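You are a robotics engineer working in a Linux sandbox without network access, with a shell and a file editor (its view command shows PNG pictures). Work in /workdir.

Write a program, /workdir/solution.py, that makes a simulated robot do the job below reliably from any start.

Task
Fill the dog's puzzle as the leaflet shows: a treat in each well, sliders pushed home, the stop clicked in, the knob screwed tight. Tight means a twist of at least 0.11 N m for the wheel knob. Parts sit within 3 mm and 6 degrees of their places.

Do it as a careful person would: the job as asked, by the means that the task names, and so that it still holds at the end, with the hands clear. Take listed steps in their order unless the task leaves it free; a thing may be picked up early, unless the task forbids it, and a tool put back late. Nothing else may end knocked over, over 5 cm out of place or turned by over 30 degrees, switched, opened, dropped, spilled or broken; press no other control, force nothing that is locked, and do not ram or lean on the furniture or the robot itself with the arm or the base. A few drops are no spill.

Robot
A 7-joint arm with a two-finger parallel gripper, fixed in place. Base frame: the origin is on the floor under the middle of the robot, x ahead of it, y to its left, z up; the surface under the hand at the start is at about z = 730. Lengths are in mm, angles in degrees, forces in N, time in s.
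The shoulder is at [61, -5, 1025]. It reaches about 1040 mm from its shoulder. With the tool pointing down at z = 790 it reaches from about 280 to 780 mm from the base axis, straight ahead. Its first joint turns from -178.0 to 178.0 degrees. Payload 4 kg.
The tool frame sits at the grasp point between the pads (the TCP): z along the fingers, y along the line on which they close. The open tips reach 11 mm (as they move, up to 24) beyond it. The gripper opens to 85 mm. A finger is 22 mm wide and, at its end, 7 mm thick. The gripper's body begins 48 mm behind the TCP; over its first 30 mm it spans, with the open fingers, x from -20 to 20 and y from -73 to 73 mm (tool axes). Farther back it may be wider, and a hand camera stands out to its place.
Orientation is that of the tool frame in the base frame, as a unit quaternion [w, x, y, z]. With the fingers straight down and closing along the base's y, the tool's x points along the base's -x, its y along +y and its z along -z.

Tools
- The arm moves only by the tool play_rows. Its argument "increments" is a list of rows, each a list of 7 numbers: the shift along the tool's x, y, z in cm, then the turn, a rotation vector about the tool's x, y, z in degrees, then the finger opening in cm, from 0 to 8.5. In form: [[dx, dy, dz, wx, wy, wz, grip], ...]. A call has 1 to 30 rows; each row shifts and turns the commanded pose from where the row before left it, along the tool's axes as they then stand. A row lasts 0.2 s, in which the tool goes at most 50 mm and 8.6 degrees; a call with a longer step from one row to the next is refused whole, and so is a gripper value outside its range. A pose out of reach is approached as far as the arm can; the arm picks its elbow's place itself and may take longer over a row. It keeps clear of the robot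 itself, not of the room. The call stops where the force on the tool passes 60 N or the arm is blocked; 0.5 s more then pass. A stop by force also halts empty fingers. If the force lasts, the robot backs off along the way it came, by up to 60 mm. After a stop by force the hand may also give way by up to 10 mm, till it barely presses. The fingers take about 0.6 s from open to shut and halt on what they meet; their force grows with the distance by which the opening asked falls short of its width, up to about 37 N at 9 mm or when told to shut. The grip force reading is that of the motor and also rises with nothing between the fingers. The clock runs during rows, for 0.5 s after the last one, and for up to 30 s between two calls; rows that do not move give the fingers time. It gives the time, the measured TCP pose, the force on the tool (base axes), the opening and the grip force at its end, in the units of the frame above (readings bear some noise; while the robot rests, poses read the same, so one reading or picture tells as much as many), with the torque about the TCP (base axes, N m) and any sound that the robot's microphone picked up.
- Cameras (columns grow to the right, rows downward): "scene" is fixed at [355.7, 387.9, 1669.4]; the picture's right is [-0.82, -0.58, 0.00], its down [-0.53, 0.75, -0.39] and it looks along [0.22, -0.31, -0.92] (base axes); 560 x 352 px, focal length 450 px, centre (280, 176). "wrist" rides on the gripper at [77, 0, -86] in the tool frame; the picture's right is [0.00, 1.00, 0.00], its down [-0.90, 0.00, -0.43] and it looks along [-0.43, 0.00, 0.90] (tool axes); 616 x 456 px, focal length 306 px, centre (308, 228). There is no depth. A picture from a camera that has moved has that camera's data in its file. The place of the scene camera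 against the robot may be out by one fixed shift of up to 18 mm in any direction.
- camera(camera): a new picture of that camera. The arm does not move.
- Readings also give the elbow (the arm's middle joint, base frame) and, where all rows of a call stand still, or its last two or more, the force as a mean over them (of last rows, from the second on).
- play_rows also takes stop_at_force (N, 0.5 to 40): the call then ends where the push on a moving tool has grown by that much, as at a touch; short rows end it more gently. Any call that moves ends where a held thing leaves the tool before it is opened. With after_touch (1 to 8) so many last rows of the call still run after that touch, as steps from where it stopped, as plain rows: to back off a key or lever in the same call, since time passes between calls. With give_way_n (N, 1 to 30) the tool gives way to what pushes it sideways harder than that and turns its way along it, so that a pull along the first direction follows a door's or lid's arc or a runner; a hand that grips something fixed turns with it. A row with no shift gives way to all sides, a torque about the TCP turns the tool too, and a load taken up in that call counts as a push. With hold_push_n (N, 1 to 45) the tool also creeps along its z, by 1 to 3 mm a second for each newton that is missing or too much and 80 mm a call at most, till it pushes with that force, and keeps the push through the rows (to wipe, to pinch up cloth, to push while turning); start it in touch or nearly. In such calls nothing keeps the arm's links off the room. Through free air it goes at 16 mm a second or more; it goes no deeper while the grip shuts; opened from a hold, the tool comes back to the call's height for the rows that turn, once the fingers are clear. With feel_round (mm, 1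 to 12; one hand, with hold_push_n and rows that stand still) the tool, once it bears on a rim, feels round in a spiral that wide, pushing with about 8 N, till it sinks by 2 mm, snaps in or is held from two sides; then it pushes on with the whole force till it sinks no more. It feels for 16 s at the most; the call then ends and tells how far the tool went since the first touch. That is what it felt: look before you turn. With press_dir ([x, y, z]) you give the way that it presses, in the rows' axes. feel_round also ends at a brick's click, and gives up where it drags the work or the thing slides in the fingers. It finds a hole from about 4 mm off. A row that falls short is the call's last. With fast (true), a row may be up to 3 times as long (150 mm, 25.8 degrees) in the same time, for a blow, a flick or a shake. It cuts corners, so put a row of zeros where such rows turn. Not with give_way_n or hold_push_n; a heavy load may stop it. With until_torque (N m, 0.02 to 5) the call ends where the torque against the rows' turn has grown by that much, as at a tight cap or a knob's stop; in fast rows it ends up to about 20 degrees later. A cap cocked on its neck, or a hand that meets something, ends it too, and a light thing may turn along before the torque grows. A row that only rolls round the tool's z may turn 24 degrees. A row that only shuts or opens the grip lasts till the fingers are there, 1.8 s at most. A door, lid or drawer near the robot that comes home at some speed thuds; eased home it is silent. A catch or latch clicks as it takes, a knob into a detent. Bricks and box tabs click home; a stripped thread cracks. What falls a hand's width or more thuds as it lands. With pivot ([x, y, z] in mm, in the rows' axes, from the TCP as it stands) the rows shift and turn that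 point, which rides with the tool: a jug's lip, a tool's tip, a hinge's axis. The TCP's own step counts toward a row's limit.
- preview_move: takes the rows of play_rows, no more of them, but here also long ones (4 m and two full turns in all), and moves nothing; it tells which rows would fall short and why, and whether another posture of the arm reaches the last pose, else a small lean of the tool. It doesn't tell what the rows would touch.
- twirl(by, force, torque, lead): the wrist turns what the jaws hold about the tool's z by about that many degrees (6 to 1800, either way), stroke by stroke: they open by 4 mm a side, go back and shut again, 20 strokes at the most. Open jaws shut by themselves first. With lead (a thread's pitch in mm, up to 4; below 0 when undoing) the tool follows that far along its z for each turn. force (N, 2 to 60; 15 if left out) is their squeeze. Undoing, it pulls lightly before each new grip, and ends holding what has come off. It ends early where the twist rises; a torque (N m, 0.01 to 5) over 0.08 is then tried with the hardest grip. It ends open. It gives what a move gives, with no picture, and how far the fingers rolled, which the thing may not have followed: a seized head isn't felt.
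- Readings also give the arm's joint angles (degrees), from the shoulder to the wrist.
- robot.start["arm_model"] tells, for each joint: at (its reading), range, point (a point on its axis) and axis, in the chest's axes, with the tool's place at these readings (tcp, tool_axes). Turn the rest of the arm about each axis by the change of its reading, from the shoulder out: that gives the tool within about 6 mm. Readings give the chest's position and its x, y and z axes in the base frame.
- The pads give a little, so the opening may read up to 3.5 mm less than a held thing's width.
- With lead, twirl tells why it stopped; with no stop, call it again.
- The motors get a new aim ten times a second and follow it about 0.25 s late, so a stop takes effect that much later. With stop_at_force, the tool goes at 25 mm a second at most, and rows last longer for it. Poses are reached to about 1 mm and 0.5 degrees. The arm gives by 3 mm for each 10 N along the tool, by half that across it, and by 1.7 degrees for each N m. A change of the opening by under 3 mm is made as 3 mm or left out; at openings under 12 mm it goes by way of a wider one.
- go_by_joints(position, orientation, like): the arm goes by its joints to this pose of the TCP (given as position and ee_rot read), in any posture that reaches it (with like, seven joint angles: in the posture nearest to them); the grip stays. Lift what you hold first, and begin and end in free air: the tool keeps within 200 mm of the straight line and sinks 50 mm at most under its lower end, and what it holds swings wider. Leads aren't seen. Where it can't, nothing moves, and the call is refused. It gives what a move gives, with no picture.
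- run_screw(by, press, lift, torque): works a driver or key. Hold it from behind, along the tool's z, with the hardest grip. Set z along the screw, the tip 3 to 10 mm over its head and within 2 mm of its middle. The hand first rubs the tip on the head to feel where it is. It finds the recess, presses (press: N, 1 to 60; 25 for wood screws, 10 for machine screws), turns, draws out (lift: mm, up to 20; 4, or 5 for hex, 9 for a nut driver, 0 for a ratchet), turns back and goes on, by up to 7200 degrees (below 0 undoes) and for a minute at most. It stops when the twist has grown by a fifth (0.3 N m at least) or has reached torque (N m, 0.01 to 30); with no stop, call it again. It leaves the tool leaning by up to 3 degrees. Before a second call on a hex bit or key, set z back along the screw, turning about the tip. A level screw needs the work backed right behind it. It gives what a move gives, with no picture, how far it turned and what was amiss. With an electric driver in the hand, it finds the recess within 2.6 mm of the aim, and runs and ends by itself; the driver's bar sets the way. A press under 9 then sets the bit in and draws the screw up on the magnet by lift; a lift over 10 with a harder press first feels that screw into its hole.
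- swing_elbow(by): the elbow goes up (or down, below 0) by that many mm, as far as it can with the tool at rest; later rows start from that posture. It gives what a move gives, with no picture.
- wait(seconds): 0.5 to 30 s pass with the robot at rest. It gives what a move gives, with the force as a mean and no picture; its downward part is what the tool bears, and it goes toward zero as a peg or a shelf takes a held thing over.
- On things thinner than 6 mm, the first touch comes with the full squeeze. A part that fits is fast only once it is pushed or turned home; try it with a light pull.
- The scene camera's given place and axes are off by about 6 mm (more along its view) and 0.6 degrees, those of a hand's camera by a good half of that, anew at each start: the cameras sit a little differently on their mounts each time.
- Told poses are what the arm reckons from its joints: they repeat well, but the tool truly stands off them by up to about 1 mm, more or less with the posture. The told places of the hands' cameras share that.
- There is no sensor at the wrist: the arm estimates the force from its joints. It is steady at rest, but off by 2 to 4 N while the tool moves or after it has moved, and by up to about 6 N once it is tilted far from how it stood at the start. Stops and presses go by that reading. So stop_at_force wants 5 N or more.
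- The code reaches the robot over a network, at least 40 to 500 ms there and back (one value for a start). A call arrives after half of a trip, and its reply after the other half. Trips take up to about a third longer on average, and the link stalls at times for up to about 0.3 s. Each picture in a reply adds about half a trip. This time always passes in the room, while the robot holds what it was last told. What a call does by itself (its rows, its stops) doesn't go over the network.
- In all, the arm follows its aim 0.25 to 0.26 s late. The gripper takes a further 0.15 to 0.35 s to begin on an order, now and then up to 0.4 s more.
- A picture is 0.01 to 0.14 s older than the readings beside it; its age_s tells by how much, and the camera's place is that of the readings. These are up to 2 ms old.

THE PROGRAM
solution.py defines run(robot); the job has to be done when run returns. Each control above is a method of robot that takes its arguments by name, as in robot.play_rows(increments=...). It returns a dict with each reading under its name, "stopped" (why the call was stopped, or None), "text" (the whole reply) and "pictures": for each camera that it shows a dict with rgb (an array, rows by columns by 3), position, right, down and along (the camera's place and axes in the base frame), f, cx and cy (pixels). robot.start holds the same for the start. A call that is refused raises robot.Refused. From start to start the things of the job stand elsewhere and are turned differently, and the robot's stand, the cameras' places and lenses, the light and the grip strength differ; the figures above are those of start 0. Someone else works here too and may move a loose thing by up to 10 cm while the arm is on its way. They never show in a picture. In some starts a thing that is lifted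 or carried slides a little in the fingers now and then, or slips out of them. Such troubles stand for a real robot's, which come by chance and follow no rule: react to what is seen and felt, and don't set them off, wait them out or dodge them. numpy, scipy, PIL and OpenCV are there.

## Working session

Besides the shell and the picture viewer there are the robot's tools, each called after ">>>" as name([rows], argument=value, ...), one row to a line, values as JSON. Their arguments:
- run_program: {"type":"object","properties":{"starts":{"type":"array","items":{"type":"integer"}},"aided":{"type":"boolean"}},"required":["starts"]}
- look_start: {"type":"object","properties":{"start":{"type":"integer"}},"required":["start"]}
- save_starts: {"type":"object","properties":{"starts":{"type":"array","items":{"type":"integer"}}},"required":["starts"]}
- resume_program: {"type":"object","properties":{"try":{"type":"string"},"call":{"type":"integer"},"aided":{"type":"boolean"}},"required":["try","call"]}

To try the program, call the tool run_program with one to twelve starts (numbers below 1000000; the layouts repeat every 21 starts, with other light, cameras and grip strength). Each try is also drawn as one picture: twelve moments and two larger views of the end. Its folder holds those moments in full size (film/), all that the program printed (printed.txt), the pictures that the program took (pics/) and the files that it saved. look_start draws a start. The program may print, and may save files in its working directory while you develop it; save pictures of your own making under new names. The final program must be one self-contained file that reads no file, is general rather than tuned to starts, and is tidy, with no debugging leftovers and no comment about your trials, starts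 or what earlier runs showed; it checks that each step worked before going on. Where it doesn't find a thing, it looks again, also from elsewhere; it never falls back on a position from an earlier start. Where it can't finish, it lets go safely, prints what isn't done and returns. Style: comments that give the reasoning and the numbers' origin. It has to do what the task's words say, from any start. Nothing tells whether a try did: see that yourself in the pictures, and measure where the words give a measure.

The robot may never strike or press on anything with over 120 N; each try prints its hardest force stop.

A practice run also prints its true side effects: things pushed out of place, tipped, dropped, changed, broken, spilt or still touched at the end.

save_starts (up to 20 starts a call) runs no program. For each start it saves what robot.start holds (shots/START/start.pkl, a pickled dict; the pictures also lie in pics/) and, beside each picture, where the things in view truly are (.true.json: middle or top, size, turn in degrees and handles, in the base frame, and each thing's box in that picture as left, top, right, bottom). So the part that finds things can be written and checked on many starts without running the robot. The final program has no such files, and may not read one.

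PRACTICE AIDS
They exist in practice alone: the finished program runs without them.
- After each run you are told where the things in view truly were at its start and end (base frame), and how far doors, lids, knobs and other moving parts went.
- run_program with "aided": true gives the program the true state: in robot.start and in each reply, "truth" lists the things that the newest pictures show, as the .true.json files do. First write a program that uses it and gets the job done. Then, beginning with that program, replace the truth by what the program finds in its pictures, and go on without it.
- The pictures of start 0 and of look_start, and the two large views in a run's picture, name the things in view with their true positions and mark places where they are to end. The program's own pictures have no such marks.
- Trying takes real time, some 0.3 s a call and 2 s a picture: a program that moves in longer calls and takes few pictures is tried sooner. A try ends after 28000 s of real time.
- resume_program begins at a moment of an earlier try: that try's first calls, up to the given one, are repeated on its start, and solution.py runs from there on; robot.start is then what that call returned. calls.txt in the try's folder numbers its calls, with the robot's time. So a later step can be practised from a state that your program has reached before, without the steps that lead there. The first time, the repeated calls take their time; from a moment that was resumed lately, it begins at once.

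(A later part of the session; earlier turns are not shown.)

View /workdir/v/a.png

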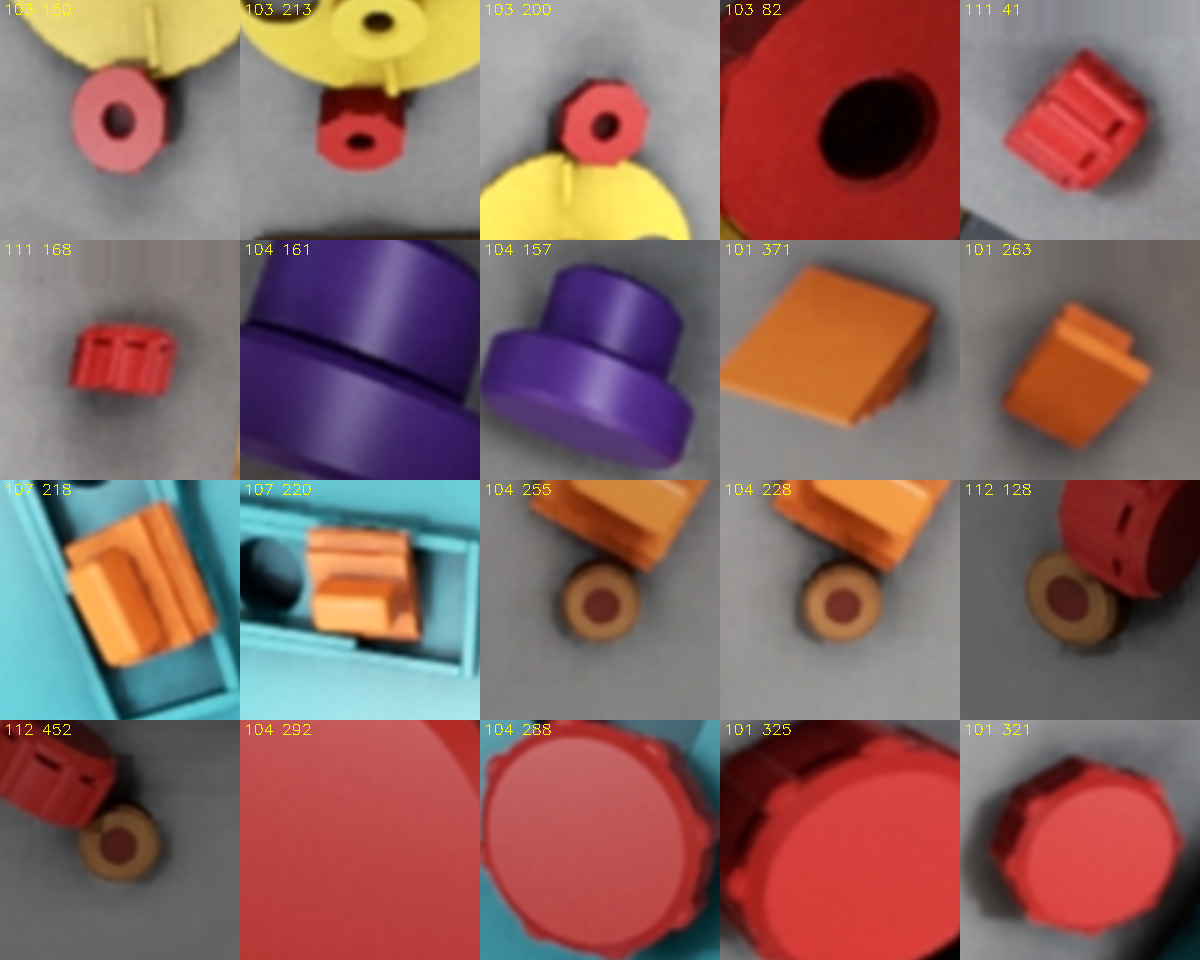

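```bash
cd /workdir; cat dev/build.sh; wc -l dev/p*.py; cat dev/p1_model.py; cat dev/p0_dbg.py
```

```text
#!/bin/bash
cd /workdir/dev && cat p1_model.py p0_dbg.py p2_vision.py p3_arm.py p4_table.py p5_job.py > ../solution.py && python3 -m py_compile ../solution.py && rm -rf ../__pycache__
   34 dev/p0_dbg.py
  206 dev/p1_model.py
  380 dev/p2_vision.py
  138 dev/p3_arm.py
  128 dev/p4_table.py
  590 dev/p5_job.py
   29 dev/p6_stage.py
   32 dev/parts.py
 1537 total
"""Fills the dog puzzle in the leaflet's order: treats, sliders, stop, cover peg, wheel, knob.

Everything is found with the wrist camera, by fitting the outlines of simple models to the edges
in its pictures. Lengths are in mm, angles in degrees, forces in N; poses are 4 x 4 matrices.
"""
import copy
from dataclasses import dataclass, replace

import cv2
import numpy as np
from scipy.spatial import ConvexHull
from scipy.spatial.transform import Rotation

# ---------------------------------------------------------------------------------- geometry

UP = np.array([0.0, 0.0, 1.0])


def frame(position=(0, 0, 0), yaw=0.0, turn=(0, 0, 0)):
    """The pose at `position`, turned by the rotation vector `turn` and then by `yaw` about z."""
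    pose = np.eye(4)
    pose[:3, :3] = (Rotation.from_rotvec(UP * yaw, degrees=True)
                    * Rotation.from_rotvec(np.array(turn, float), degrees=True)).as_matrix()
    pose[:3, 3] = position
    return pose


def apply(pose, points):
    return np.asarray(points, float) @ pose[:3, :3].T + pose[:3, 3]


def inverse(pose):
    return np.linalg.inv(pose)


def raised(pose, height):
    return frame(UP * height) @ pose


def yaw_of(pose):
    """The heading of a pose, by its y axis, which stays level when the hand leans."""
    return float(np.degrees(np.arctan2(-pose[0, 1], pose[1, 1])))


def tilt_of(pose):
    return float(np.degrees(np.arccos(np.clip(pose[2, 2], -1, 1))))


def wrapped(angle, period=360.0):
    return (angle + period / 2) % period - period / 2


def apart(a, b):
    """The level distance between two poses."""
    return float(np.linalg.norm(a[:2, 3] - b[:2, 3]))


def ring(radius, z=0.0, x=0.0, y=0.0, count=40):
    angle = np.arange(count) * 2 * np.pi / count
    return np.c_[x + radius * np.cos(angle), y + radius * np.sin(angle), np.full(count, float(z))]


def lathe(*profile):
    """The corners of a convex solid of revolution, from (radius, height) pairs."""
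    return np.vstack([ring(radius, z) for radius, z in profile])


def block(*profile):
    """The corners of a convex block, from (half width, half length, height) triples."""
    return np.array([(sx * a, sy * b, z) for a, b, z in profile for sx in (-1, 1) for sy in (-1, 1)],
                    float)


# ---------------------------------------------------------------------------------- the puzzle
# All sizes were measured on the toy in calibrated close views. A part's frame lies in the middle
# of its foot. The board's lies in the middle of its top face, x toward the paw print's end and
# y along the track, the way the sliders are pushed.

TABLE_Z = 730.0                     # given by the task
BOARD_HALF = np.array([127.0, 82.0])
BOARD_HEIGHT = 30.0
WELLS = [(34.0, 51.5), (34.0, 15.0), (98.0, 30.0), (-66.0, 35.0), (-66.0, -35.0)]
WELL_RADIUS, WELL_DEPTH = 14.5, 22.0
PEG_SEAT, PEG_SEAT_RADIUS = (98.0, 30.0, -8.0), 20.7
TRACK_X, TRACK_HALF, TRACK_ENDS, TRACK_HEIGHT = 34.0, 25.5, (-68.0, 75.0), 10.0
BAY = (TRACK_X, -42.5, 0.0)         # the track's open end, 41 mm square, free of the lips
SLIDER_HOMES = (51.5, 15.5)         # 36 mm long sliders against the end wall at y = 70
POST, POST_HEIGHT = (-66.0, 0.0, 0.0), 31.0
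KNOB_SEAT, PITCH = (-66.0, 0.0, 23.0), 1.5      # the post's thread: 5.3 turns over its top 8 mm
PAW = [(98.2, -49.4, 9.5, 8.3), (93.3, -31.7, 3.8, 5.0), (103.1, -31.7, 3.8, 5.0),
       (84.2, -39.7, 3.8, 5.0), (112.2, -39.7, 3.8, 5.0)]    # ellipses: middle and half axes


@dataclass(eq=False)
class Kind:
    """A kind of part: its shape, its colour and where the fingers take it."""
    name: str
    count: int
    solids: list            # convex pieces, each as its corners
    hue: tuple              # range in degrees, or None for white
    tint: str               # the colour feature in which it stands out from table and board
    width: float            # between the pads
    tips: float             # height of the finger tips over the part's foot
    period: float = 0.0     # the turn after which it looks the same; 0 for round parts
    headings: tuple = tuple(range(0, 360, 10))      # the hand's yaws on it
    windows: tuple = ()     # the upper rims of holes through it

    def __post_init__(self):
        self.corners = np.vstack(self.solids)
        self.height = self.corners[:, 2].max()
        self.radius = np.linalg.norm(self.corners[:, :2], axis=1).max()

    def outline(self, view, pose):
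        """Points along the silhouette, 2.5 px apart, with their outward normals in the picture."""
        pieces = [Contour(view, pose, solid) for solid in self.solids]
        points, normals = [], []
        for piece in pieces:
            keep = np.ones(len(piece.points), bool)
            for other in pieces:
                if other is not piece:
                    keep &= other.outside(piece.pixels) > 0.3
            points.append(piece.points[keep])
            normals.append(piece.normals[keep])
        for rim in [Contour(view, pose, window) for window in self.windows]:
            keep = pieces[-1].outside(rim.pixels) > 1
            points.append(rim.points[keep])
            normals.append(-rim.normals[keep])
        return np.vstack(points), np.vstack(normals)


TREAT = Kind("treat", 5, [lathe((9.3, 0), (10.5, 1.3), (10.5, 10.5), (9, 12))],
             (-15, 40), "warm", width=21, tips=4)
SLIDER = Kind("slider", 2, [block((20, 18, 0), (20, 18, 5)), block((16, 18, 5), (16, 18, 11)),
                            block((7, 13.5, 11), (7, 13.5, 26), (5, 11.5, 28))],
              (5, 42), "warm", width=14, tips=13.5, period=180, headings=(90, 270))
STOP = Kind("stop", 1, [lathe((18.5, 0), (20, 1.5), (20, 10.5), (18.5, 12)),
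                        lathe((12.5, 12), (12.5, 26.5), (11, 28))],
            (240, 295), "purple", width=25, tips=14)
PEG = Kind("cover peg", 1, [lathe((19, 0), (20, 1), (20, 11), (12, 19)), lathe((12, 19), (12, 38)),
                            lathe((12.5, 38), (15, 41.5), (15, 43), (13, 46))],
           None, "light", width=30, tips=26)
WHEEL = Kind("wheel", 1, [lathe((53.8, 0), (53.8, 6)), lathe((16.5, 6), (16.5, 22))],
             (38, 68), "yellow", width=33, tips=12, period=360, windows=(ring(14, 6, x=35),))
KNOB = Kind("knob", 1, [lathe((16.4, 0), (16.4, 15), (14.5, 18))],
            (-20, 12), "red", width=32, tips=4)
SLIDER_ENDWISE = replace(SLIDER, width=27, headings=(0, 180))      # taken by its handle's ends
KINDS = (TREAT, SLIDER, STOP, PEG, WHEEL, KNOB)

# What shows of a part in its seat: the track's walls and lips and the peg's recess hide the rest.
SEATED = {
    SLIDER: replace(SLIDER, solids=[
        np.vstack([block((16, 18, 9.5), (16, 18, 11)), [(-16, -18, 0), (16, -18, 0)]]),
        SLIDER.solids[2]]),
    STOP: replace(STOP, solids=[lathe((20, 9.5), (20, 10.5), (18.5, 12)), STOP.solids[1]]),
    PEG: replace(PEG, solids=[lathe((20, 8), (20, 11), (12, 19)), *PEG.solids[1:]])}


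@dataclass(eq=False)
class Part:
    kind: Kind
    pose: np.ndarray
    score: float = 0.0      # the share of its outline that the picture bears out


class BoardShape:
    """The edges of the board's top face: its border, the wells' rims and the paw print."""
    tint = "teal"

    def __init__(self):
        points, normals = [], []
        for axis in (0, 1):
            along = np.arange(4 - BOARD_HALF[1 - axis], BOARD_HALF[1 - axis] - 3, 5.0)
            for side in (-1, 1):
                edge = np.zeros((len(along), 3))
                edge[:, axis], edge[:, 1 - axis] = side * BOARD_HALF[axis], along
                points.append(edge)
                normals.append(np.tile(np.eye(3)[axis] * side, (len(along), 1)))
        radii = [PEG_SEAT_RADIUS if well == PEG_SEAT[:2] else WELL_RADIUS for well in WELLS]
        self.holes = [(*well, r, r) for well, r in zip(WELLS, radii)] + PAW
        for x, y, a, b in self.holes:
            circle = ring(1, count=int(a + b))
            points.append(circle * (a, b, 0) + (x, y, 0))
            normals.append(-circle * (b, a, 0) / max(a, b))
        self.points, self.normals = np.vstack(points), np.vstack(normals)

    def outline(self, view, pose):
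        pixels = view.project(apply(pose, self.points))
        along = view.project(apply(pose, self.points + 0.1 * np.cross(self.normals, UP))) - pixels
        normals = np.c_[along[:, 1], -along[:, 0]] / np.linalg.norm(along, axis=1)[:, None]
        outward = view.project(apply(pose, self.points + 0.1 * self.normals)) - pixels
        return self.points, normals * np.sign((outward * normals).sum(1))[:, None]

    def template(self, yaw, cell):
        """A plan of the board: 1 on its top, below 0 in the wells, on the paw and round it."""
        steps = np.arange(-165, 165.1, cell)
        plan = np.stack([*np.meshgrid(steps, steps), np.zeros((len(steps),) * 2)], -1)
        local = apply(frame(yaw=-yaw), plan)[..., :2]
        beyond = (abs(local) - BOARD_HALF).max(-1)
        values = np.where(beyond < 0, 1.0, np.where(beyond < 20, -1.0, 0.0))
        for x, y, a, b in self.holes:
            values[np.linalg.norm((local - (x, y)) / (a, b), axis=-1) < 1] = -2
        return values.astype(np.float32)


BOARD = BoardShape()


import pickle, time
DBG = {"calls": -1, "log": [], "job": None, "t0": time.time()}
SKIP = 0
def dbg_note(arm, reply):
    DBG["calls"] += 1
    skip = ("time", "position", "ee_rot", "contact_force", "torque", "grip_width", "finger_force", "joint angles", "elbow", "chest position", "chest axes", "joints allow a turn about the tool's z of")
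    extra = [l[:230] for l in reply["text"].split("\n") if l.split(":")[0] not in skip and not l.startswith("stopped in row") and not l.startswith("arm_model") and DBG["calls"]]
    st = (reply.get("stopped") or "")
    st = "TOUCH" if "changed by as much" in st else st[:120]
    line = f"    #{DBG['calls']} R{time.time()-DBG['t0']:.0f} t{reply['time']} {reply['position']} y{yaw_of(arm.pose):.1f} l{lean_of(arm.pose):.1f} F{reply['contact_force']} Tz{reply['torque'][2]} w{arm.width} {reply['finger_force']} J{reply['joint angles'][2]:.0f},{reply['joint angles'][6]:.0f} {st} {' | '.join(extra)}"
    dbg_write(line)
def dbg_write(line):
    with open("log.txt", "a") as f: f.write(line + "\n")
def say(*a):
    line = f"[{DBG['calls']}] " + " ".join(str(x) for x in a)
    dbg_write(line)
def dbg_look(arm, reply):
    DBG["calls"] += 1
    job = DBG["job"]
    rec = dict(call=DBG["calls"], tool=arm.pose, gap=arm.width, error=arm.eye.error)
    if job is not None:
        t = job.table
        rec.update(board=t.board, held=job.held and (job.held.kind.name, job.held.pose), loose=[(p.kind.name, p.pose) for p in t.loose], fitted=[(p.kind.name, p.pose) for p in t.fitted])
    rec["truth"] = reply.get("truth")
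    if DBG["calls"] < 6: dbg_write(str(list(arm.reply)))
    DBG["log"].append(rec)
    pickle.dump(DBG["log"], open("looks.pkl", "wb"))
    dbg_write(f"    #{DBG['calls']} R{time.time()-DBG['t0']:.0f} picture")
def fmt(pose):
    return f"({pose[0,3]:.1f},{pose[1,3]:.1f},{pose[2,3]:.1f} y{yaw_of(pose):.1f})"
def dif(a, b):
    d = inverse(a) @ b
    return f"d{d[:3,3].round(1)} r{Rotation.from_matrix(d[:3,:3]).as_rotvec(degrees=True).round(1)}"
```

```bash
cd /workdir; cat dev/p2_vision.py
```

```text
# ---------------------------------------------------------------------------------- vision

def tip_reach(gap):
    """How far the finger tips stand beyond the TCP: they swing on 57 mm links, from 11 to 24 mm."""
    return np.sqrt(57.0 ** 2 - (gap / 2 - 5.3) ** 2) - 32.6


class Eye:
    """What is known of the wrist camera: where it sits on the hand, and how far off that is."""

    def __init__(self):
        self.mounts = []
        self.error = np.eye(4)      # its true pose in its told frame, found by calibration

    def mount(self):
        """The told place on the hand, averaged: the arm creeps between reading and picture."""
        mean = np.mean(self.mounts, axis=0)
        mean[:3, :3] = Rotation.from_matrix(mean[:3, :3]).as_matrix()
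        return mean


class View:
    """One picture with its camera, white-balanced on the grey table."""

    def __init__(self, picture, eye=None, tool=None, gap=None):
        self.eye = eye or Eye()
        self.told = frame(picture["position"])
        self.told[:3, :3] = Rotation.from_matrix(
            np.c_[picture["right"], picture["down"], picture["along"]]).as_matrix()
        self.focal = picture["f"]
        self.centre = np.array([picture["cx"], picture["cy"]]) - 0.5
        rgb = picture["rgb"].astype(np.float32)
        self.size = np.array(rgb.shape[1::-1])
        self.clear = np.ones(rgb.shape[:2], np.uint8)
        if tool is not None:
            self.eye.mounts.append(inverse(tool) @ self.told)
            self.tool = self.told @ inverse(self.eye.mount())
            self.mask_fingers(gap)
        top = rgb.max(2)
        grey = rgb[(top - rgb.min(2) < 0.28 * top) & (top > 60) & (top < 235) & (self.clear > 0)]
        if len(grey) > 5000:
            rgb /= np.median(grey / grey.mean(1, keepdims=True), axis=0)
        self.rgb = cv2.GaussianBlur(rgb, (0, 0), 0.7)
        self.hsv = cv2.cvtColor(self.rgb / 255, cv2.COLOR_RGB2HSV)
        red, green, blue = self.rgb.transpose(2, 0, 1)
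        total = red + green + blue + 40     # shares of the total don't change in the shade
        self.tints = {"teal": (green + blue) / 2 - red, "yellow": (red + green) / 2 - blue,
                      "warm": 300 * (red - blue) / total, "red": 300 * (red - green) / total,
                      "purple": 400 * (blue - green) / total, "light": 100 * np.log(total)}

    @property
    def camera(self):
        return self.told @ self.eye.error

    def project(self, points):
        local = apply(inverse(self.camera), points)
        return self.focal * local[..., :2] / np.maximum(local[..., 2:], 1.0) + self.centre

    def on_level(self, pixel, z):
        """Where the ray through a pixel meets the level z; None if it runs too flat."""
        ray = self.camera[:3, :3] @ np.r_[(np.asarray(pixel) - self.centre) / self.focal, 1]
        if ray[2] > -0.3 * np.linalg.norm(ray):
            return None
        return self.camera[:3, 3] + ray * (z - self.camera[2, 3]) / ray[2]

    def scale(self, point):
        """Pixels to a millimetre at a point."""
        return self.focal / max(apply(inverse(self.camera), point)[2], 1.0)

    def mask_fingers(self, gap):
        """Strikes out the pads, their backs and the links, each as a box a little too large."""
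        half, tip = gap / 2, tip_reach(gap)
        for side in (-1, 1):
            for x, inner, outer, low, high in ((11.5, half, half + 8, tip, tip - 40),
                                               (9, half + 5, half + 17, tip - 2, tip - 40),
                                               (20, half, half + 22, tip - 36, -70),
                                               (10, half + 5, 75, tip - 36, -70)):
                box = [(sx * x, side * y, z) for sx in (-1, 1) for y in (inner, outer)
                       for z in (low, high)]
                pixels = self.project(apply(self.tool, box))
                cv2.fillConvexPoly(self.clear, cv2.convexHull(np.int32(np.round(pixels))), 0)
        self.clear = cv2.erode(self.clear, np.ones((5, 5), np.uint8))

    def without(self, parts):
        """The same view with these parts struck out, 5 px too large."""
        view = copy.copy(self)
        for part in parts:
            hidden = cv2.dilate(np.uint8(silhouette(self, part.kind, part.pose)), np.ones((11, 11)))
            view.clear = view.clear & (1 - hidden)
        return view

    def sample(self, image, pixels, outside=np.nan):
        pixels = np.float32(pixels if pixels.ndim == 3 else pixels[None])
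        return cv2.remap(image, pixels[..., 0], pixels[..., 1], cv2.INTER_LINEAR,
                         borderValue=(outside,) * 3)

    def shows(self, pixels):
        return self.sample(self.clear, pixels, 0)[0] > 0

    def coloured(self, hue, saturation=0.23):
        within = (self.hsv[..., 0] - hue[0]) % 360 < hue[1] - hue[0]
        return within & (self.hsv[..., 1] > saturation) & (self.hsv[..., 2] > 0.08) & (self.clear > 0)

    def mask(self, kind):
        """The pixels in a part's colour. White is what is clearly lighter than its surroundings."""
        if kind.hue:
            return self.coloured(kind.hue)
        value = self.hsv[..., 2]
        small = cv2.resize(np.uint8(np.clip(value * 200, 0, 255)), None, fx=0.125, fy=0.125,
                           interpolation=cv2.INTER_AREA)
        around = cv2.resize(cv2.medianBlur(small, 19), tuple(self.size)) / 200
        return (value > 1.17 * around) & (self.hsv[..., 1] < 0.2) & (self.clear > 0)


class Contour:
    """The outline of a convex solid in a picture, sampled every 2.5 px."""

    def __init__(self, view, pose, corners):
        pixels = view.project(apply(pose, corners))
        order = cv2.convexHull(pixels.astype(np.float32), returnPoints=False)[:, 0]
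        corners, self.polygon = corners[order], pixels[order]
        sides = np.roll(self.polygon, -1, 0) - self.polygon
        lengths = np.maximum(np.linalg.norm(sides, axis=1), 1e-9)
        self.side_normals = np.c_[sides[:, 1], -sides[:, 0]] / lengths[:, None]
        ends = np.cumsum(lengths)
        count = int(np.clip(ends[-1] / 2.5, 24, 200))
        at = (np.arange(count) + 0.5) * ends[-1] / count
        side = np.searchsorted(ends, at)
        share = (1 - (ends[side] - at) / lengths[side])[:, None]
        self.points = corners[side] * (1 - share) + np.roll(corners, -1, 0)[side] * share
        self.pixels = self.polygon[side] + sides[side] * share
        self.normals = self.side_normals[side]

    def outside(self, pixels):
        """How many pixels outside the outline these lie; below 0 inside."""
        return ((pixels[:, None] - self.polygon) * self.side_normals).sum(2).max(1)


@dataclass
class Matches:
    """Model points and the edges that were found for them in one view."""
    view: View
    points: np.ndarray
    normals: np.ndarray
    edges: np.ndarray
    sought: int

    def errors(self, pose):
        return ((self.view.project(apply(pose, self.points)) - self.edges) * self.normals).sum(1)

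    def score(self, pose):
        """The share of the outline in view that lies on an edge; scraps of an outline count as 0.

        Blur lets the light table eat into dark sides, so edges may lie a little farther inside.
        """
        close = abs(self.errors(pose) - 0.35) < 1.4
        return float(close.sum() / self.sought) if self.sought >= 16 else 0.0


def match(view, shape, pose, reach):
    """Seeks the steepest fall of the shape's tint within `reach` px across its outline."""
    points, normals = shape.outline(view, pose)
    pixels = view.project(apply(pose, points))
    seen = view.shows(pixels)
    points, normals, pixels = points[seen], normals[seen], pixels[seen]
    if not seen.any():
        return Matches(view, points, normals, pixels, 0)
    steps = np.arange(-np.ceil(reach) - 1, np.ceil(reach) + 1.1, 0.5)
    lines = pixels[:, None] + steps[None, :, None] * normals[:, None]
    values = view.sample(view.tints[shape.tint], lines)
    falls = np.nan_to_num(values[:, :-2] - values[:, 2:]) * view.sample(view.clear, lines, 0)[:, 1:-1]
    if shape.tint == "light":       # white in the shade can be darker than the table
        falls = np.maximum(falls, -0.6 * falls)
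    steps = steps[1:-1]
    best = np.argmax(falls[:, 1:-1] / (1 + (steps[1:-1] / reach) ** 2), axis=1) + 1
    before, peak, after = (falls[np.arange(len(best)), best + k] for k in (-1, 0, 1))
    shift = np.clip(0.25 * (before - after) / np.minimum(before - 2 * peak + after, -1e-6), -0.5, 0.5)
    found = peak > 5                # grain alone gives falls of about 2 a pixel
    edges = pixels + (steps[best] + shift)[:, None] * normals
    return Matches(view, points[found], normals[found], edges[found], len(points))


def adjust(matches, pose, moved, slack, axes, softness, eye=None):
    """Gauss-Newton steps that lay the model on its edges, with Cauchy weights against strays.

    `slack` says how far the pose may plausibly shift along and turn about `axes` (0 holds it),
    and `moved` keeps how much of that is used up. With `eye`, the camera's error is fitted too.
    """
    scales = np.r_[slack[:3], np.radians(slack[3:]), [5.0] * 3, [0.015] * 3][:len(moved)]
    for _ in range(4):
        normal, pull = np.eye(len(moved)), -moved
        for m in matches:
            camera = m.view.camera
            world = apply(pose, m.points)
            local = apply(inverse(camera), world)
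            slope = np.c_[m.normals, -(m.normals * local[:, :2]).sum(1) / local[:, 2]]
            slope *= m.view.focal / local[:, 2:]
            push = slope @ camera[:3, :3].T
            rows = np.c_[push @ axes, np.cross(world - pose[:3, 3], push) @ axes,
                         -slope, -np.cross(local, slope)][:, :len(moved)] * scales
            errors = m.errors(pose)
            weights = 1 / (softness ** 2 + errors ** 2)
            normal += rows.T @ (rows * weights[:, None])
            pull = pull - rows.T @ (errors * weights)
        step = np.linalg.solve(normal, pull)
        moved += step
        step = step * scales
        pose = pose.copy()
        pose[:3, :3] = Rotation.from_rotvec(axes @ step[3:6]).as_matrix() @ pose[:3, :3]
        pose[:3, 3] += axes @ step[:3]
        if eye:
            eye.error = eye.error @ frame(step[6:9], turn=np.degrees(step[9:]))
    return pose


def fit(views, shape, pose, slack, reach, axes=np.eye(3)):
    """Refines a pose that is off by up to `reach` mm. Gives the pose and its score."""
    moved = np.zeros(6)
    reach = max(reach * views[0].scale(pose[:3, 3]), 3.0)
    for pixels in (reach, 0.6 * reach, max(0.3 * reach, 2.5), 2.0, 2.0):
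        matches = [match(view, shape, pose, pixels) for view in views]
        pose = adjust(matches, pose, moved, np.array(slack, float), axes, max(0.5, pixels / 4))
    return pose, float(np.average([m.score(pose) for m in matches], weights=[m.sought + 1 for m in matches]))


def fit_board(view, pose, reach, calibrated=True):
    """Till the camera is calibrated, the board may seem too high or low, and tilted."""
    slack = (20, 20, 1, 0.05, 0.05, 10) if calibrated else (20, 20, 5, 0.5, 0.5, 10)
    return fit([view], BOARD, pose, slack, reach)


def find_board(view, level):
    """The board anywhere in a view, by matching its plan at all headings. Gives pose and score."""
    teal = view.coloured((165, 200), 0.2)
    middle = view.on_level(view.centre, level)
    if teal.sum() < 1500 or middle is None:
        return None, 0.0
    tint = view.tints["teal"]
    top = teal & (tint > 0.45 * np.percentile(tint[teal], 80))      # not the shaded sides and wells
    covered = ~teal & (view.hsv[..., 1] > 0.3)                      # by a part, perhaps
    evidence = np.float32(np.where(top, 1, np.where(covered, 0, -1)) * view.clear)
    cell = 5.0
    steps = np.arange(-600, 600.1, cell)
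    grid = np.stack([*np.meshgrid(steps, steps), np.zeros((len(steps),) * 2)], -1) + middle
    plan = view.sample(evidence, view.project(grid), 0)
    best = (-np.inf,)
    for yaw in range(0, 360, 4):
        template = BOARD.template(yaw, cell)
        _, value, _, (column, row) = cv2.minMaxLoc(cv2.matchTemplate(plan, template, cv2.TM_CCORR))
        best = max(best, (value, yaw, row + len(template) // 2, column + len(template) // 2))
    _, yaw, row, column = best
    return max((fit_board(view, frame(grid[row, column], yaw + flip), 12, calibrated=False)
                for flip in (0, 180)), key=lambda found: found[1])


def consensus(found):
    """Of (view, board pose, score) triples, the views and poses that most agree on, the best last.

    A view of only one end of the board may fit it just as well turned round.
    """
    found = sorted((item for item in found if item[2] > 0.5), key=lambda item: item[2])
    groups = [[(view, other) for view, other, _ in found if apart(pose, other) < 30
               and abs(wrapped(yaw_of(pose) - yaw_of(other))) < 10] for _, pose, _ in found[::-1]]
    return max(groups, key=len, default=[])


def calibrate(sightings, eye):
    """Finds the camera's mounting error from (view, board pose) pairs with the hand turned about.

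    Gives the board's pose and the score of each view.
    """
    matches = [match(view, BOARD, pose, 2.0) for view, pose in sightings]
    board, moved = frame(sightings[-1][1][:3, 3], yaw_of(sightings[-1][1])), np.zeros(12)
    board[2, 3] = TABLE_Z + BOARD_HEIGHT
    slack = np.array([30, 30, 0.1, 0, 0, 10])
    for softness in (10, 4, 1.5, 0.5):
        board = adjust(matches, board, moved, slack, np.eye(3), softness, eye)
    for _ in range(2):
        matches = [match(view, BOARD, board, 2.0) for view, _ in sightings]
        board = adjust(matches, board, moved, slack, np.eye(3), 0.5, eye)
    return board, [m.score(board) for m in matches]


def silhouette(view, kind, pose):
    area = np.zeros(view.clear.shape, np.uint8)
    for value, solids in ((1, kind.solids), (0, kind.windows)):
        for solid in solids:
            pixels = np.int32(np.round(view.project(apply(pose, solid))))
            cv2.fillConvexPoly(area, cv2.convexHull(pixels), value)
    return (area & view.clear) > 0


def fit_upright(view, kind, pose, reach, mask):
    """Fits a part that stands on a known level; it has to be of its colour, too."""
    pose, score = fit([view], kind, pose, (20, 20, 0, 0, 0, 30 if kind.period else 0), reach)
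    inside = mask[silhouette(view, kind, pose)]
    filled = inside.size and inside.mean() > (0.6 if kind.hue else 0.3)
    return Part(kind, pose, score if filled else 0.0)


def blobs(view, kind, mask, level):
    """The places of the patches in `mask` that are about as large as such a part."""
    _, _, stats, centres = cv2.connectedComponentsWithStats(np.uint8(mask), connectivity=4)
    for area, centre in zip(stats[1:, cv2.CC_STAT_AREA], centres[1:]):
        # Of the white peg, only the head may stand out from the table.
        for height in [kind.corners[:, 2].mean()] + [kind.height] * (kind.hue is None):
            point = view.on_level(centre, level + height) if area > 30 else None
            if point is not None:
                pose = frame((*point[:2], level))
                if 0.25 < area / max(silhouette(view, kind, pose).sum(), 1) < 1.9:
                    yield pose


def find_upright(view, kind, level):
    """All parts of a kind that stand on a level in this view."""
    mask, parts = view.mask(kind), []
    for pose in blobs(view, kind, mask, level):
        starts = [pose @ frame(yaw=yaw) for yaw in np.arange(0, kind.period or 1, 30)]
        if kind.windows:            # only the heading with the least yellow in the window
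            starts = [max(starts, key=lambda start: mask[silhouette(view, kind, start)].sum())]
        reach = np.clip(0.3 * kind.radius, 4, 10)
        parts += [fit_upright(view, kind, start, reach, mask) for start in starts]
    return distinct([part for part in parts if part.score > 0.65])


def distinct(parts):
    """The best fit at each place, best first."""
    kept = []
    for part in sorted(parts, key=lambda found: -found.score):
        if all(apart(part.pose, other.pose) > part.kind.radius for other in kept):
            kept.append(part)
    return kept


def steepness(view, pose):
    """The angle from the vertical at which a view looks at a place."""
    ray = view.camera[:3, 3] - pose[:3, 3]
    return float(np.degrees(np.arccos(ray[2] / np.linalg.norm(ray))))


def agreed(views, kind, level):
    """The parts on a level that several views bear out, best first.

    Prints on the leaflet look like parts too, but each view puts them somewhere else.
    """
    sightings = [(view, part) for view in views for part in find_upright(view, kind, level)]
    parts = []
    for view, part in sorted(sightings, key=lambda pair: steepness(pair[0], pair[1].pose)):
        if all(apart(part.pose, other.pose) > kind.radius for other in parts):
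            support = sum(apart(part.pose, other.pose) < 7 for _, other in sightings)
            outline = apply(part.pose, kind.corners)
            chances = sum(steepness(other, part.pose) < 45 and other.shows(other.project(outline)).all()
                          for other in views)
            if support >= max(2, chances / 2):
                parts.append(Part(kind, part.pose, support / (chances + 1)))
    return sorted(parts, key=lambda part: -part.score)


def strays(views, kind):
    """Places at any height where patches of a part's colour line up in several views, best first."""
    masks, found = [view.mask(kind) for view in views], []
    for level in TABLE_Z + np.arange(-9, 66, 6):
        patches = [list(blobs(view, kind, mask, level)) for view, mask in zip(views, masks)]
        for spot in sum(patches, []):
            misses = [min((apart(spot, other) for other in each), default=np.inf) for each in patches]
            found.append(Part(kind, spot, sum(max(1 - miss / kind.radius, 0) for miss in misses)))
    return distinct([part for part in found if part.score > 1.5])


def fit_fallen(views, kind, spot):
    """Fits a part that may lie any way up, from several close views at once."""
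    middle, fits = UP * kind.corners[:, 2].mean(), []
    for turn in Rotation.random(100, random_state=0).as_rotvec(degrees=True):
        start = spot @ frame(middle, turn=turn) @ frame(-middle)
        fits.append(Part(kind, *fit(views, kind, start, (10, 10, 10, 40, 40, 40), 6)))
    part = max(fits, key=lambda found: found.score)
    if kind is TREAT and tilt_of(part.pose) > 90:       # its faces are alike
        part.pose = part.pose @ frame(UP * kind.height, turn=(180, 0, 0))
    return part
```

```bash
cd /workdir; cat dev/p3_arm.py dev/p4_table.py
```

```text
# ---------------------------------------------------------------------------------- the arm

UPPER_ARM, FOREARM, HAND = 420.8, 314.5, 309.5      # from robot.start["arm_model"]
REACH = 726.0           # shoulder to wrist: 9 mm short of a stretched arm
ROLL_LIMIT = 168.0      # the last joint ends at 175
TOUCH = 9.0             # well over the force reading's drift of 2 to 4 N
DOWN = frame(turn=(0, 180, 0))


class Trouble(Exception):
    """Something is not as expected; it calls for another look and another try."""


def hand_pose(position, yaw, lean=0.0):
    """Fingers down. The camera looks toward `yaw`; a lean tips the hand that way, camera up."""
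    return frame(position, yaw, (0, lean, 0)) @ DOWN


def lean_of(pose):
    return float(np.degrees(np.arcsin(-pose[2, 0])))


class Arm:
    """Moves the hand along straight lines and keeps track of the pose it was last told."""

    def __init__(self, robot):
        self.robot = robot
        self.eye = Eye()
        robot.start.setdefault("arm_model", {"point": [[60, 0, 0], [60, 0, 0]]})  # DBG
        points = np.array(robot.start["arm_model"]["point"])
        self.shoulder = np.array(robot.start["chest position"]) + (*points[0, :2], points[1, 2])
        self.heard = ""
        self.note(robot.start)
        self.gap = min(self.width, 85.0)

    def note(self, reply):
        self.reply = reply
        self.pose = frame(reply["position"])
        self.pose[:3, :3] = Rotation.from_quat(np.roll(reply["ee_rot"], -1)).as_matrix()
        self.aim = self.pose
        self.width = reply["grip_width"]
        self.force = np.array(reply["contact_force"])
        self.heard += "".join(line for line in reply["text"].splitlines() if line.startswith("heard"))
        dbg_note(self, reply)  # DBG

    def look(self):
        reply = self.robot.camera(camera="wrist")
        dbg_look(self, reply)  # DBG
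        return View(reply["pictures"]["wrist"], self.eye, self.pose, self.width)

    def wrist(self, pose):
        return apply(pose, (0, 0, -HAND)) - self.shoulder

    def bearing(self, position):
        return float(np.degrees(np.arctan2(position[1] - self.shoulder[1],
                                           position[0] - self.shoulder[0])))

    def roll(self, pose):
        """The last joint's angle with the elbow up: 0 with the camera on the hand's far side."""
        return wrapped(yaw_of(pose) - self.bearing(pose[:3, 3]) - 180)

    def reaches(self, pose, spare=0.0):
        return (250 < np.linalg.norm(self.wrist(pose)) < REACH - spare
                and abs(self.roll(pose)) < ROLL_LIMIT)

    def eased(self, pose):
        """The same pose, with the hand tipped toward the robot as far as it takes to reach it."""
        across = apply(frame(yaw=self.bearing(pose[:3, 3])), (0, -1, 0))
        for angle in np.arange(0, 50, 0.5):
            tipped = frame(turn=across * angle) @ pose
            tipped[:3, 3] = pose[:3, 3]
            if np.linalg.norm(self.wrist(tipped)) <= REACH:
                break
        return tipped

    def way(self, start, goal, step):
        """Poses along a straight line, rolling the way round that the last joint allows."""
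        rolls = self.roll(start), self.roll(goal)
        count = int(max(np.linalg.norm(goal[:3, 3] - start[:3, 3]) / step,
                        abs(rolls[1] - rolls[0]) / 7, abs(lean_of(goal) - lean_of(start)) / 7)) + 1
        poses = []
        for share in np.arange(1, count + 1) / count:
            position = start[:3, 3] * (1 - share) + goal[:3, 3] * share
            yaw = rolls[0] * (1 - share) + rolls[1] * share + self.bearing(position) + 180
            poses.append(hand_pose(position, yaw, lean_of(start) * (1 - share) + lean_of(goal) * share))
        return poses

    def move(self, *poses, gap=None, step=40.0, rest=0, pressing=False, **options):
        """Goes through the poses. Tells whether one of the `options` ended the move.

        Rows add to the pose last told. In free air they are reckoned from the measured pose, which
        makes up for joint friction. While `pressing` the arm gives way, so the told one is kept.
        """
        self.gap = self.gap if gap is None else float(np.clip(gap, 0, 85))
        rows, last = [], self.aim
        for pose in poses:
            shift = pose[:3, 3] - last[:3, 3]
            turn = Rotation.from_matrix(last[:3, :3].T @ pose[:3, :3]).as_rotvec(degrees=True)
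            count = int(max(np.linalg.norm(shift) / step, np.linalg.norm(turn) / 8.4)) + 1
            for index in range(count):
                axes = (last @ frame(turn=turn * index / count))[:3, :3]
                rows.append([*(shift @ axes / count / 10), *(turn / count), self.gap / 10])
            last = pose
        rows += [[0.0] * 6 + [self.gap / 10]] * rest
        for first in range(0, len(rows), 30):
            self.note(self.robot.play_rows(increments=np.array(rows[first:first + 30]).tolist(),
                                           **options))
            stopped = self.reply["stopped"]
            if stopped and (not options or "left the tool" in stopped):
                raise Trouble(stopped)
            if stopped:
                return True
        if pressing:
            self.aim = last
        return False

    def feel(self, goal, step=2.0):
        """Goes toward a pose till it touches something. Tells whether it did."""
        return self.move(goal, step=step, pressing=True, stop_at_force=TOUCH)

    def twirl(self, by, **options):
        """Turns the knob, following its thread. Gives how far that has taken it down."""
        self.note(self.robot.twirl(by=float(by), force=20, lead=float(np.sign(by) * PITCH), **options))
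        self.gap = self.width
        return np.sign(by) * abs(self.reply["fingers rolled"]) / 360 * PITCH

    def jump(self, goal):
        """Goes by the joints to a fingers-down pose, in the posture with the elbow straight up."""
        wrist = self.wrist(goal)
        span = np.linalg.norm(wrist)
        at_shoulder = np.arccos((UPPER_ARM ** 2 + span ** 2 - FOREARM ** 2) / (2 * UPPER_ARM * span))
        elbow = np.arccos((span ** 2 - UPPER_ARM ** 2 - FOREARM ** 2) / (2 * UPPER_ARM * FOREARM))
        lift, elbow = np.degrees([np.arccos(wrist[2] / span) - at_shoulder, elbow])
        like = [self.bearing(goal[:3, 3]), lift, 0, elbow, 0, 180 - lift - elbow, self.roll(goal)]
        self.note(self.robot.go_by_joints(
            position=goal[:3, 3].tolist(), like=[float(angle) for angle in like],
            orientation=np.roll(Rotation.from_matrix(goal[:3, :3]).as_quat(), 1).tolist()))

# ---------------------------------------------------------------------------------- free room

LEANS = (-20, 50)       # beyond these, the camera or the gripper's body nears the table


def hand_spheres(gap):
    """The hand in the tool frame as spheres (x, y, z, radius); the fingers are their corners."""
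    half, tip = gap / 2, tip_reach(gap)
    edges = [(11, half, tip), (11, half + 7, tip), (9, half + 15, tip - 5), (9, half + 15, tip - 20),
             (20, half + 22, tip - 36), (20, 63 + 0.12 * gap, -48)]
    fingers = [(sx * x, sy * y, z, 0) for x, y, z in edges for sx in (-1, 0, 1) for sy in (-1, 1)]
    cameras = [(77, 0, -86, 28), (55, 25, -165, 28), (55, -25, -165, 28)]
    return np.array(fingers + cameras + [(0, 0, z, 45) for z in (-93, -160, -230, -310)], float)


def lowest(pose, spheres):
    return (apply(pose, spheres[:, :3])[:, 2] - spheres[:, 3]).min()


def grasp_pose(kind, position, yaw, lean):
    """The hand on a part whose foot is at `position`. A lean dips a corner of the 22 mm pads."""
    tips = position + UP * (kind.tips + 11 * abs(np.sin(np.radians(lean))))
    return hand_pose(tips, yaw, lean) @ frame((0, 0, -tip_reach(kind.width)))


def righting_grasps(part):
    """Ways to take a tipped part, with the jaws level and across its axis.

    Gives the part's kind as it is gripped, the hand, and the lean at which the part would stand.
    """
    kind, pose = part.kind, part.pose
    across = np.cross(UP, pose[:3, 2])
    if kind is SLIDER:
        endwise = abs(pose[2, 1]) < abs(pose[2, 0])
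        kind, across = (SLIDER_ENDWISE, pose[:3, 1]) if endwise else (SLIDER, pose[:3, 0])
    heading = np.degrees(np.arctan2(-across[0], across[1]))
    overturned = tilt_of(pose) > 140        # then only its foot can be got at
    if overturned:
        kind = replace(kind, width=np.ptp(apply(frame(yaw=-heading) @ pose, kind.corners)[:, 1]))
    for yaw in (heading, heading + 180):
        axis = (frame(yaw=-yaw) @ pose)[:3, 2]
        tilt = np.degrees(np.arctan2(axis[0], axis[2]))
        for lean in range(LEANS[0], LEANS[1] + 1, 10):
            # The pads bear 6 mm from their tips, with their corners no nearer to the foot than usual.
            slant = np.radians(lean - tilt)
            height = 4 if overturned else kind.tips + 11 * abs(np.sin(slant)) + 6 * abs(np.cos(slant))
            hand = hand_pose(apply(pose, UP * height), yaw, lean)
            yield kind, hand @ frame((0, 0, 6 - tip_reach(kind.width))), lean - tilt


class Table:
    """What is known to stand where."""

    def __init__(self):
        self.board = None
        self.loose = []             # parts that wait, in the base frame
        self.fitted = []            # parts that are in their places, in the board's frame
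        self.begun = None           # a part that is in its seat but not yet home, likewise
        self.seen = np.zeros((0, 2))

    def mark_out(self, parts=()):
        """The work area is what the board and the parts have spanned; the robot's side is open."""
        outlines = [apply(self.board, block((*BOARD_HALF, 0)))]
        outlines += [ring(part.kind.radius, 0, *part.pose[:2, 3], count=12) for part in parts]
        self.seen = np.vstack([self.seen, np.vstack(outlines)[:, :2]])
        self.area = ConvexHull(self.seen).equations
        self.room = ConvexHull(np.vstack([self.seen, self.seen * (0, 1)])).equations

    def beyond(self, pose):
        """How far outside the work area a place lies."""
        return (self.area @ (*pose[:2, 3], 1)).max()

    def on_board(self, begun=True):
        parts = self.fitted + [self.begun] * (begun and self.begun is not None)
        return [Part(part.kind, self.board @ part.pose) for part in parts]

    def missing(self, kind):
        """How many parts of a kind are unaccounted for."""
        return kind.count - sum(part.kind is kind for part in self.loose + self.on_board())

    def empty_wells(self):
        return [well for well in WELLS if all(apart(part.pose, frame((*well, 0))) > 1
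                                              for part in self.fitted if part.kind is TREAT)]

    def level_at(self, pose):
        """What a loose part would stand on there: the table or the board. None at wells and seats."""
        local = inverse(self.board) @ pose
        if (abs(local[:2, 3]) > BOARD_HALF).any():
            return TABLE_Z
        taken = [self.board @ frame((*well, 0)) for well in WELLS] + [part.pose for part in self.on_board()]
        return self.board[2, 3] if all(apart(pose, other) > 15 for other in taken) else None

    def free_spots(self, radius):
        """Places in the work area with 15 mm to spare round a part of that radius."""
        low, high = self.seen.min(0), self.seen.max(0)
        for x in np.arange(low[0], high[0], 12):
            for y in np.arange(low[1], high[1], 12):
                spot = frame((x, y, TABLE_Z))
                if (self.beyond(spot) < 12 - radius
                        and self.clearance(spot, np.array([[0, 0, 15, radius]])) > 15):
                    yield spot

    def clearance(self, pose, spheres, but=None, above=-np.inf):
        """The least distance of spheres that ride on `pose` from all that is higher than `above`."""
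        centres = apply(pose, spheres[:, :3])
        local = apply(inverse(self.board), centres)[:, :2]
        top = self.board[2, 3]
        track = abs(local - (TRACK_X, np.mean(TRACK_ENDS))) - (TRACK_HALF, np.ptp(TRACK_ENDS) / 2)
        prisms = [((abs(local) - BOARD_HALF).max(1), top), (track.max(1), top + TRACK_HEIGHT),
                  (np.linalg.norm(local - POST[:2], axis=1) - 5, top + POST_HEIGHT)]
        for part in self.loose + self.on_board(begun=False):
            for solid in part.kind.solids if part is not but else ():
                corners = apply(part.pose, solid)
                middle = corners[:, :2].mean(0)
                radius = np.linalg.norm(corners[:, :2] - middle, axis=1).max()
                prisms.append((np.linalg.norm(centres[:, :2] - middle, axis=1) - radius,
                               corners[:, 2].max()))
        # Other things keep 25 mm from the work area. The tallest, the leaflet, leans back by
        # 20 degrees, so all beyond counts as such a slope.
        beyond = (centres[:, :2] @ self.room[:, :2].T + self.room[:, 2]).max(1)
        gaps = 0.94 * (25 - beyond) + 0.34 * (centres[:, 2] - TABLE_Z)
        for beside, height in prisms:
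            if height > above:
                over = centres[:, 2] - height
                gaps = np.minimum(gaps, np.where((beside > 0) & (over > 0), np.hypot(beside, over),
                                                 np.maximum(beside, over)))
        return float((gaps - spheres[:, 3]).min())
```

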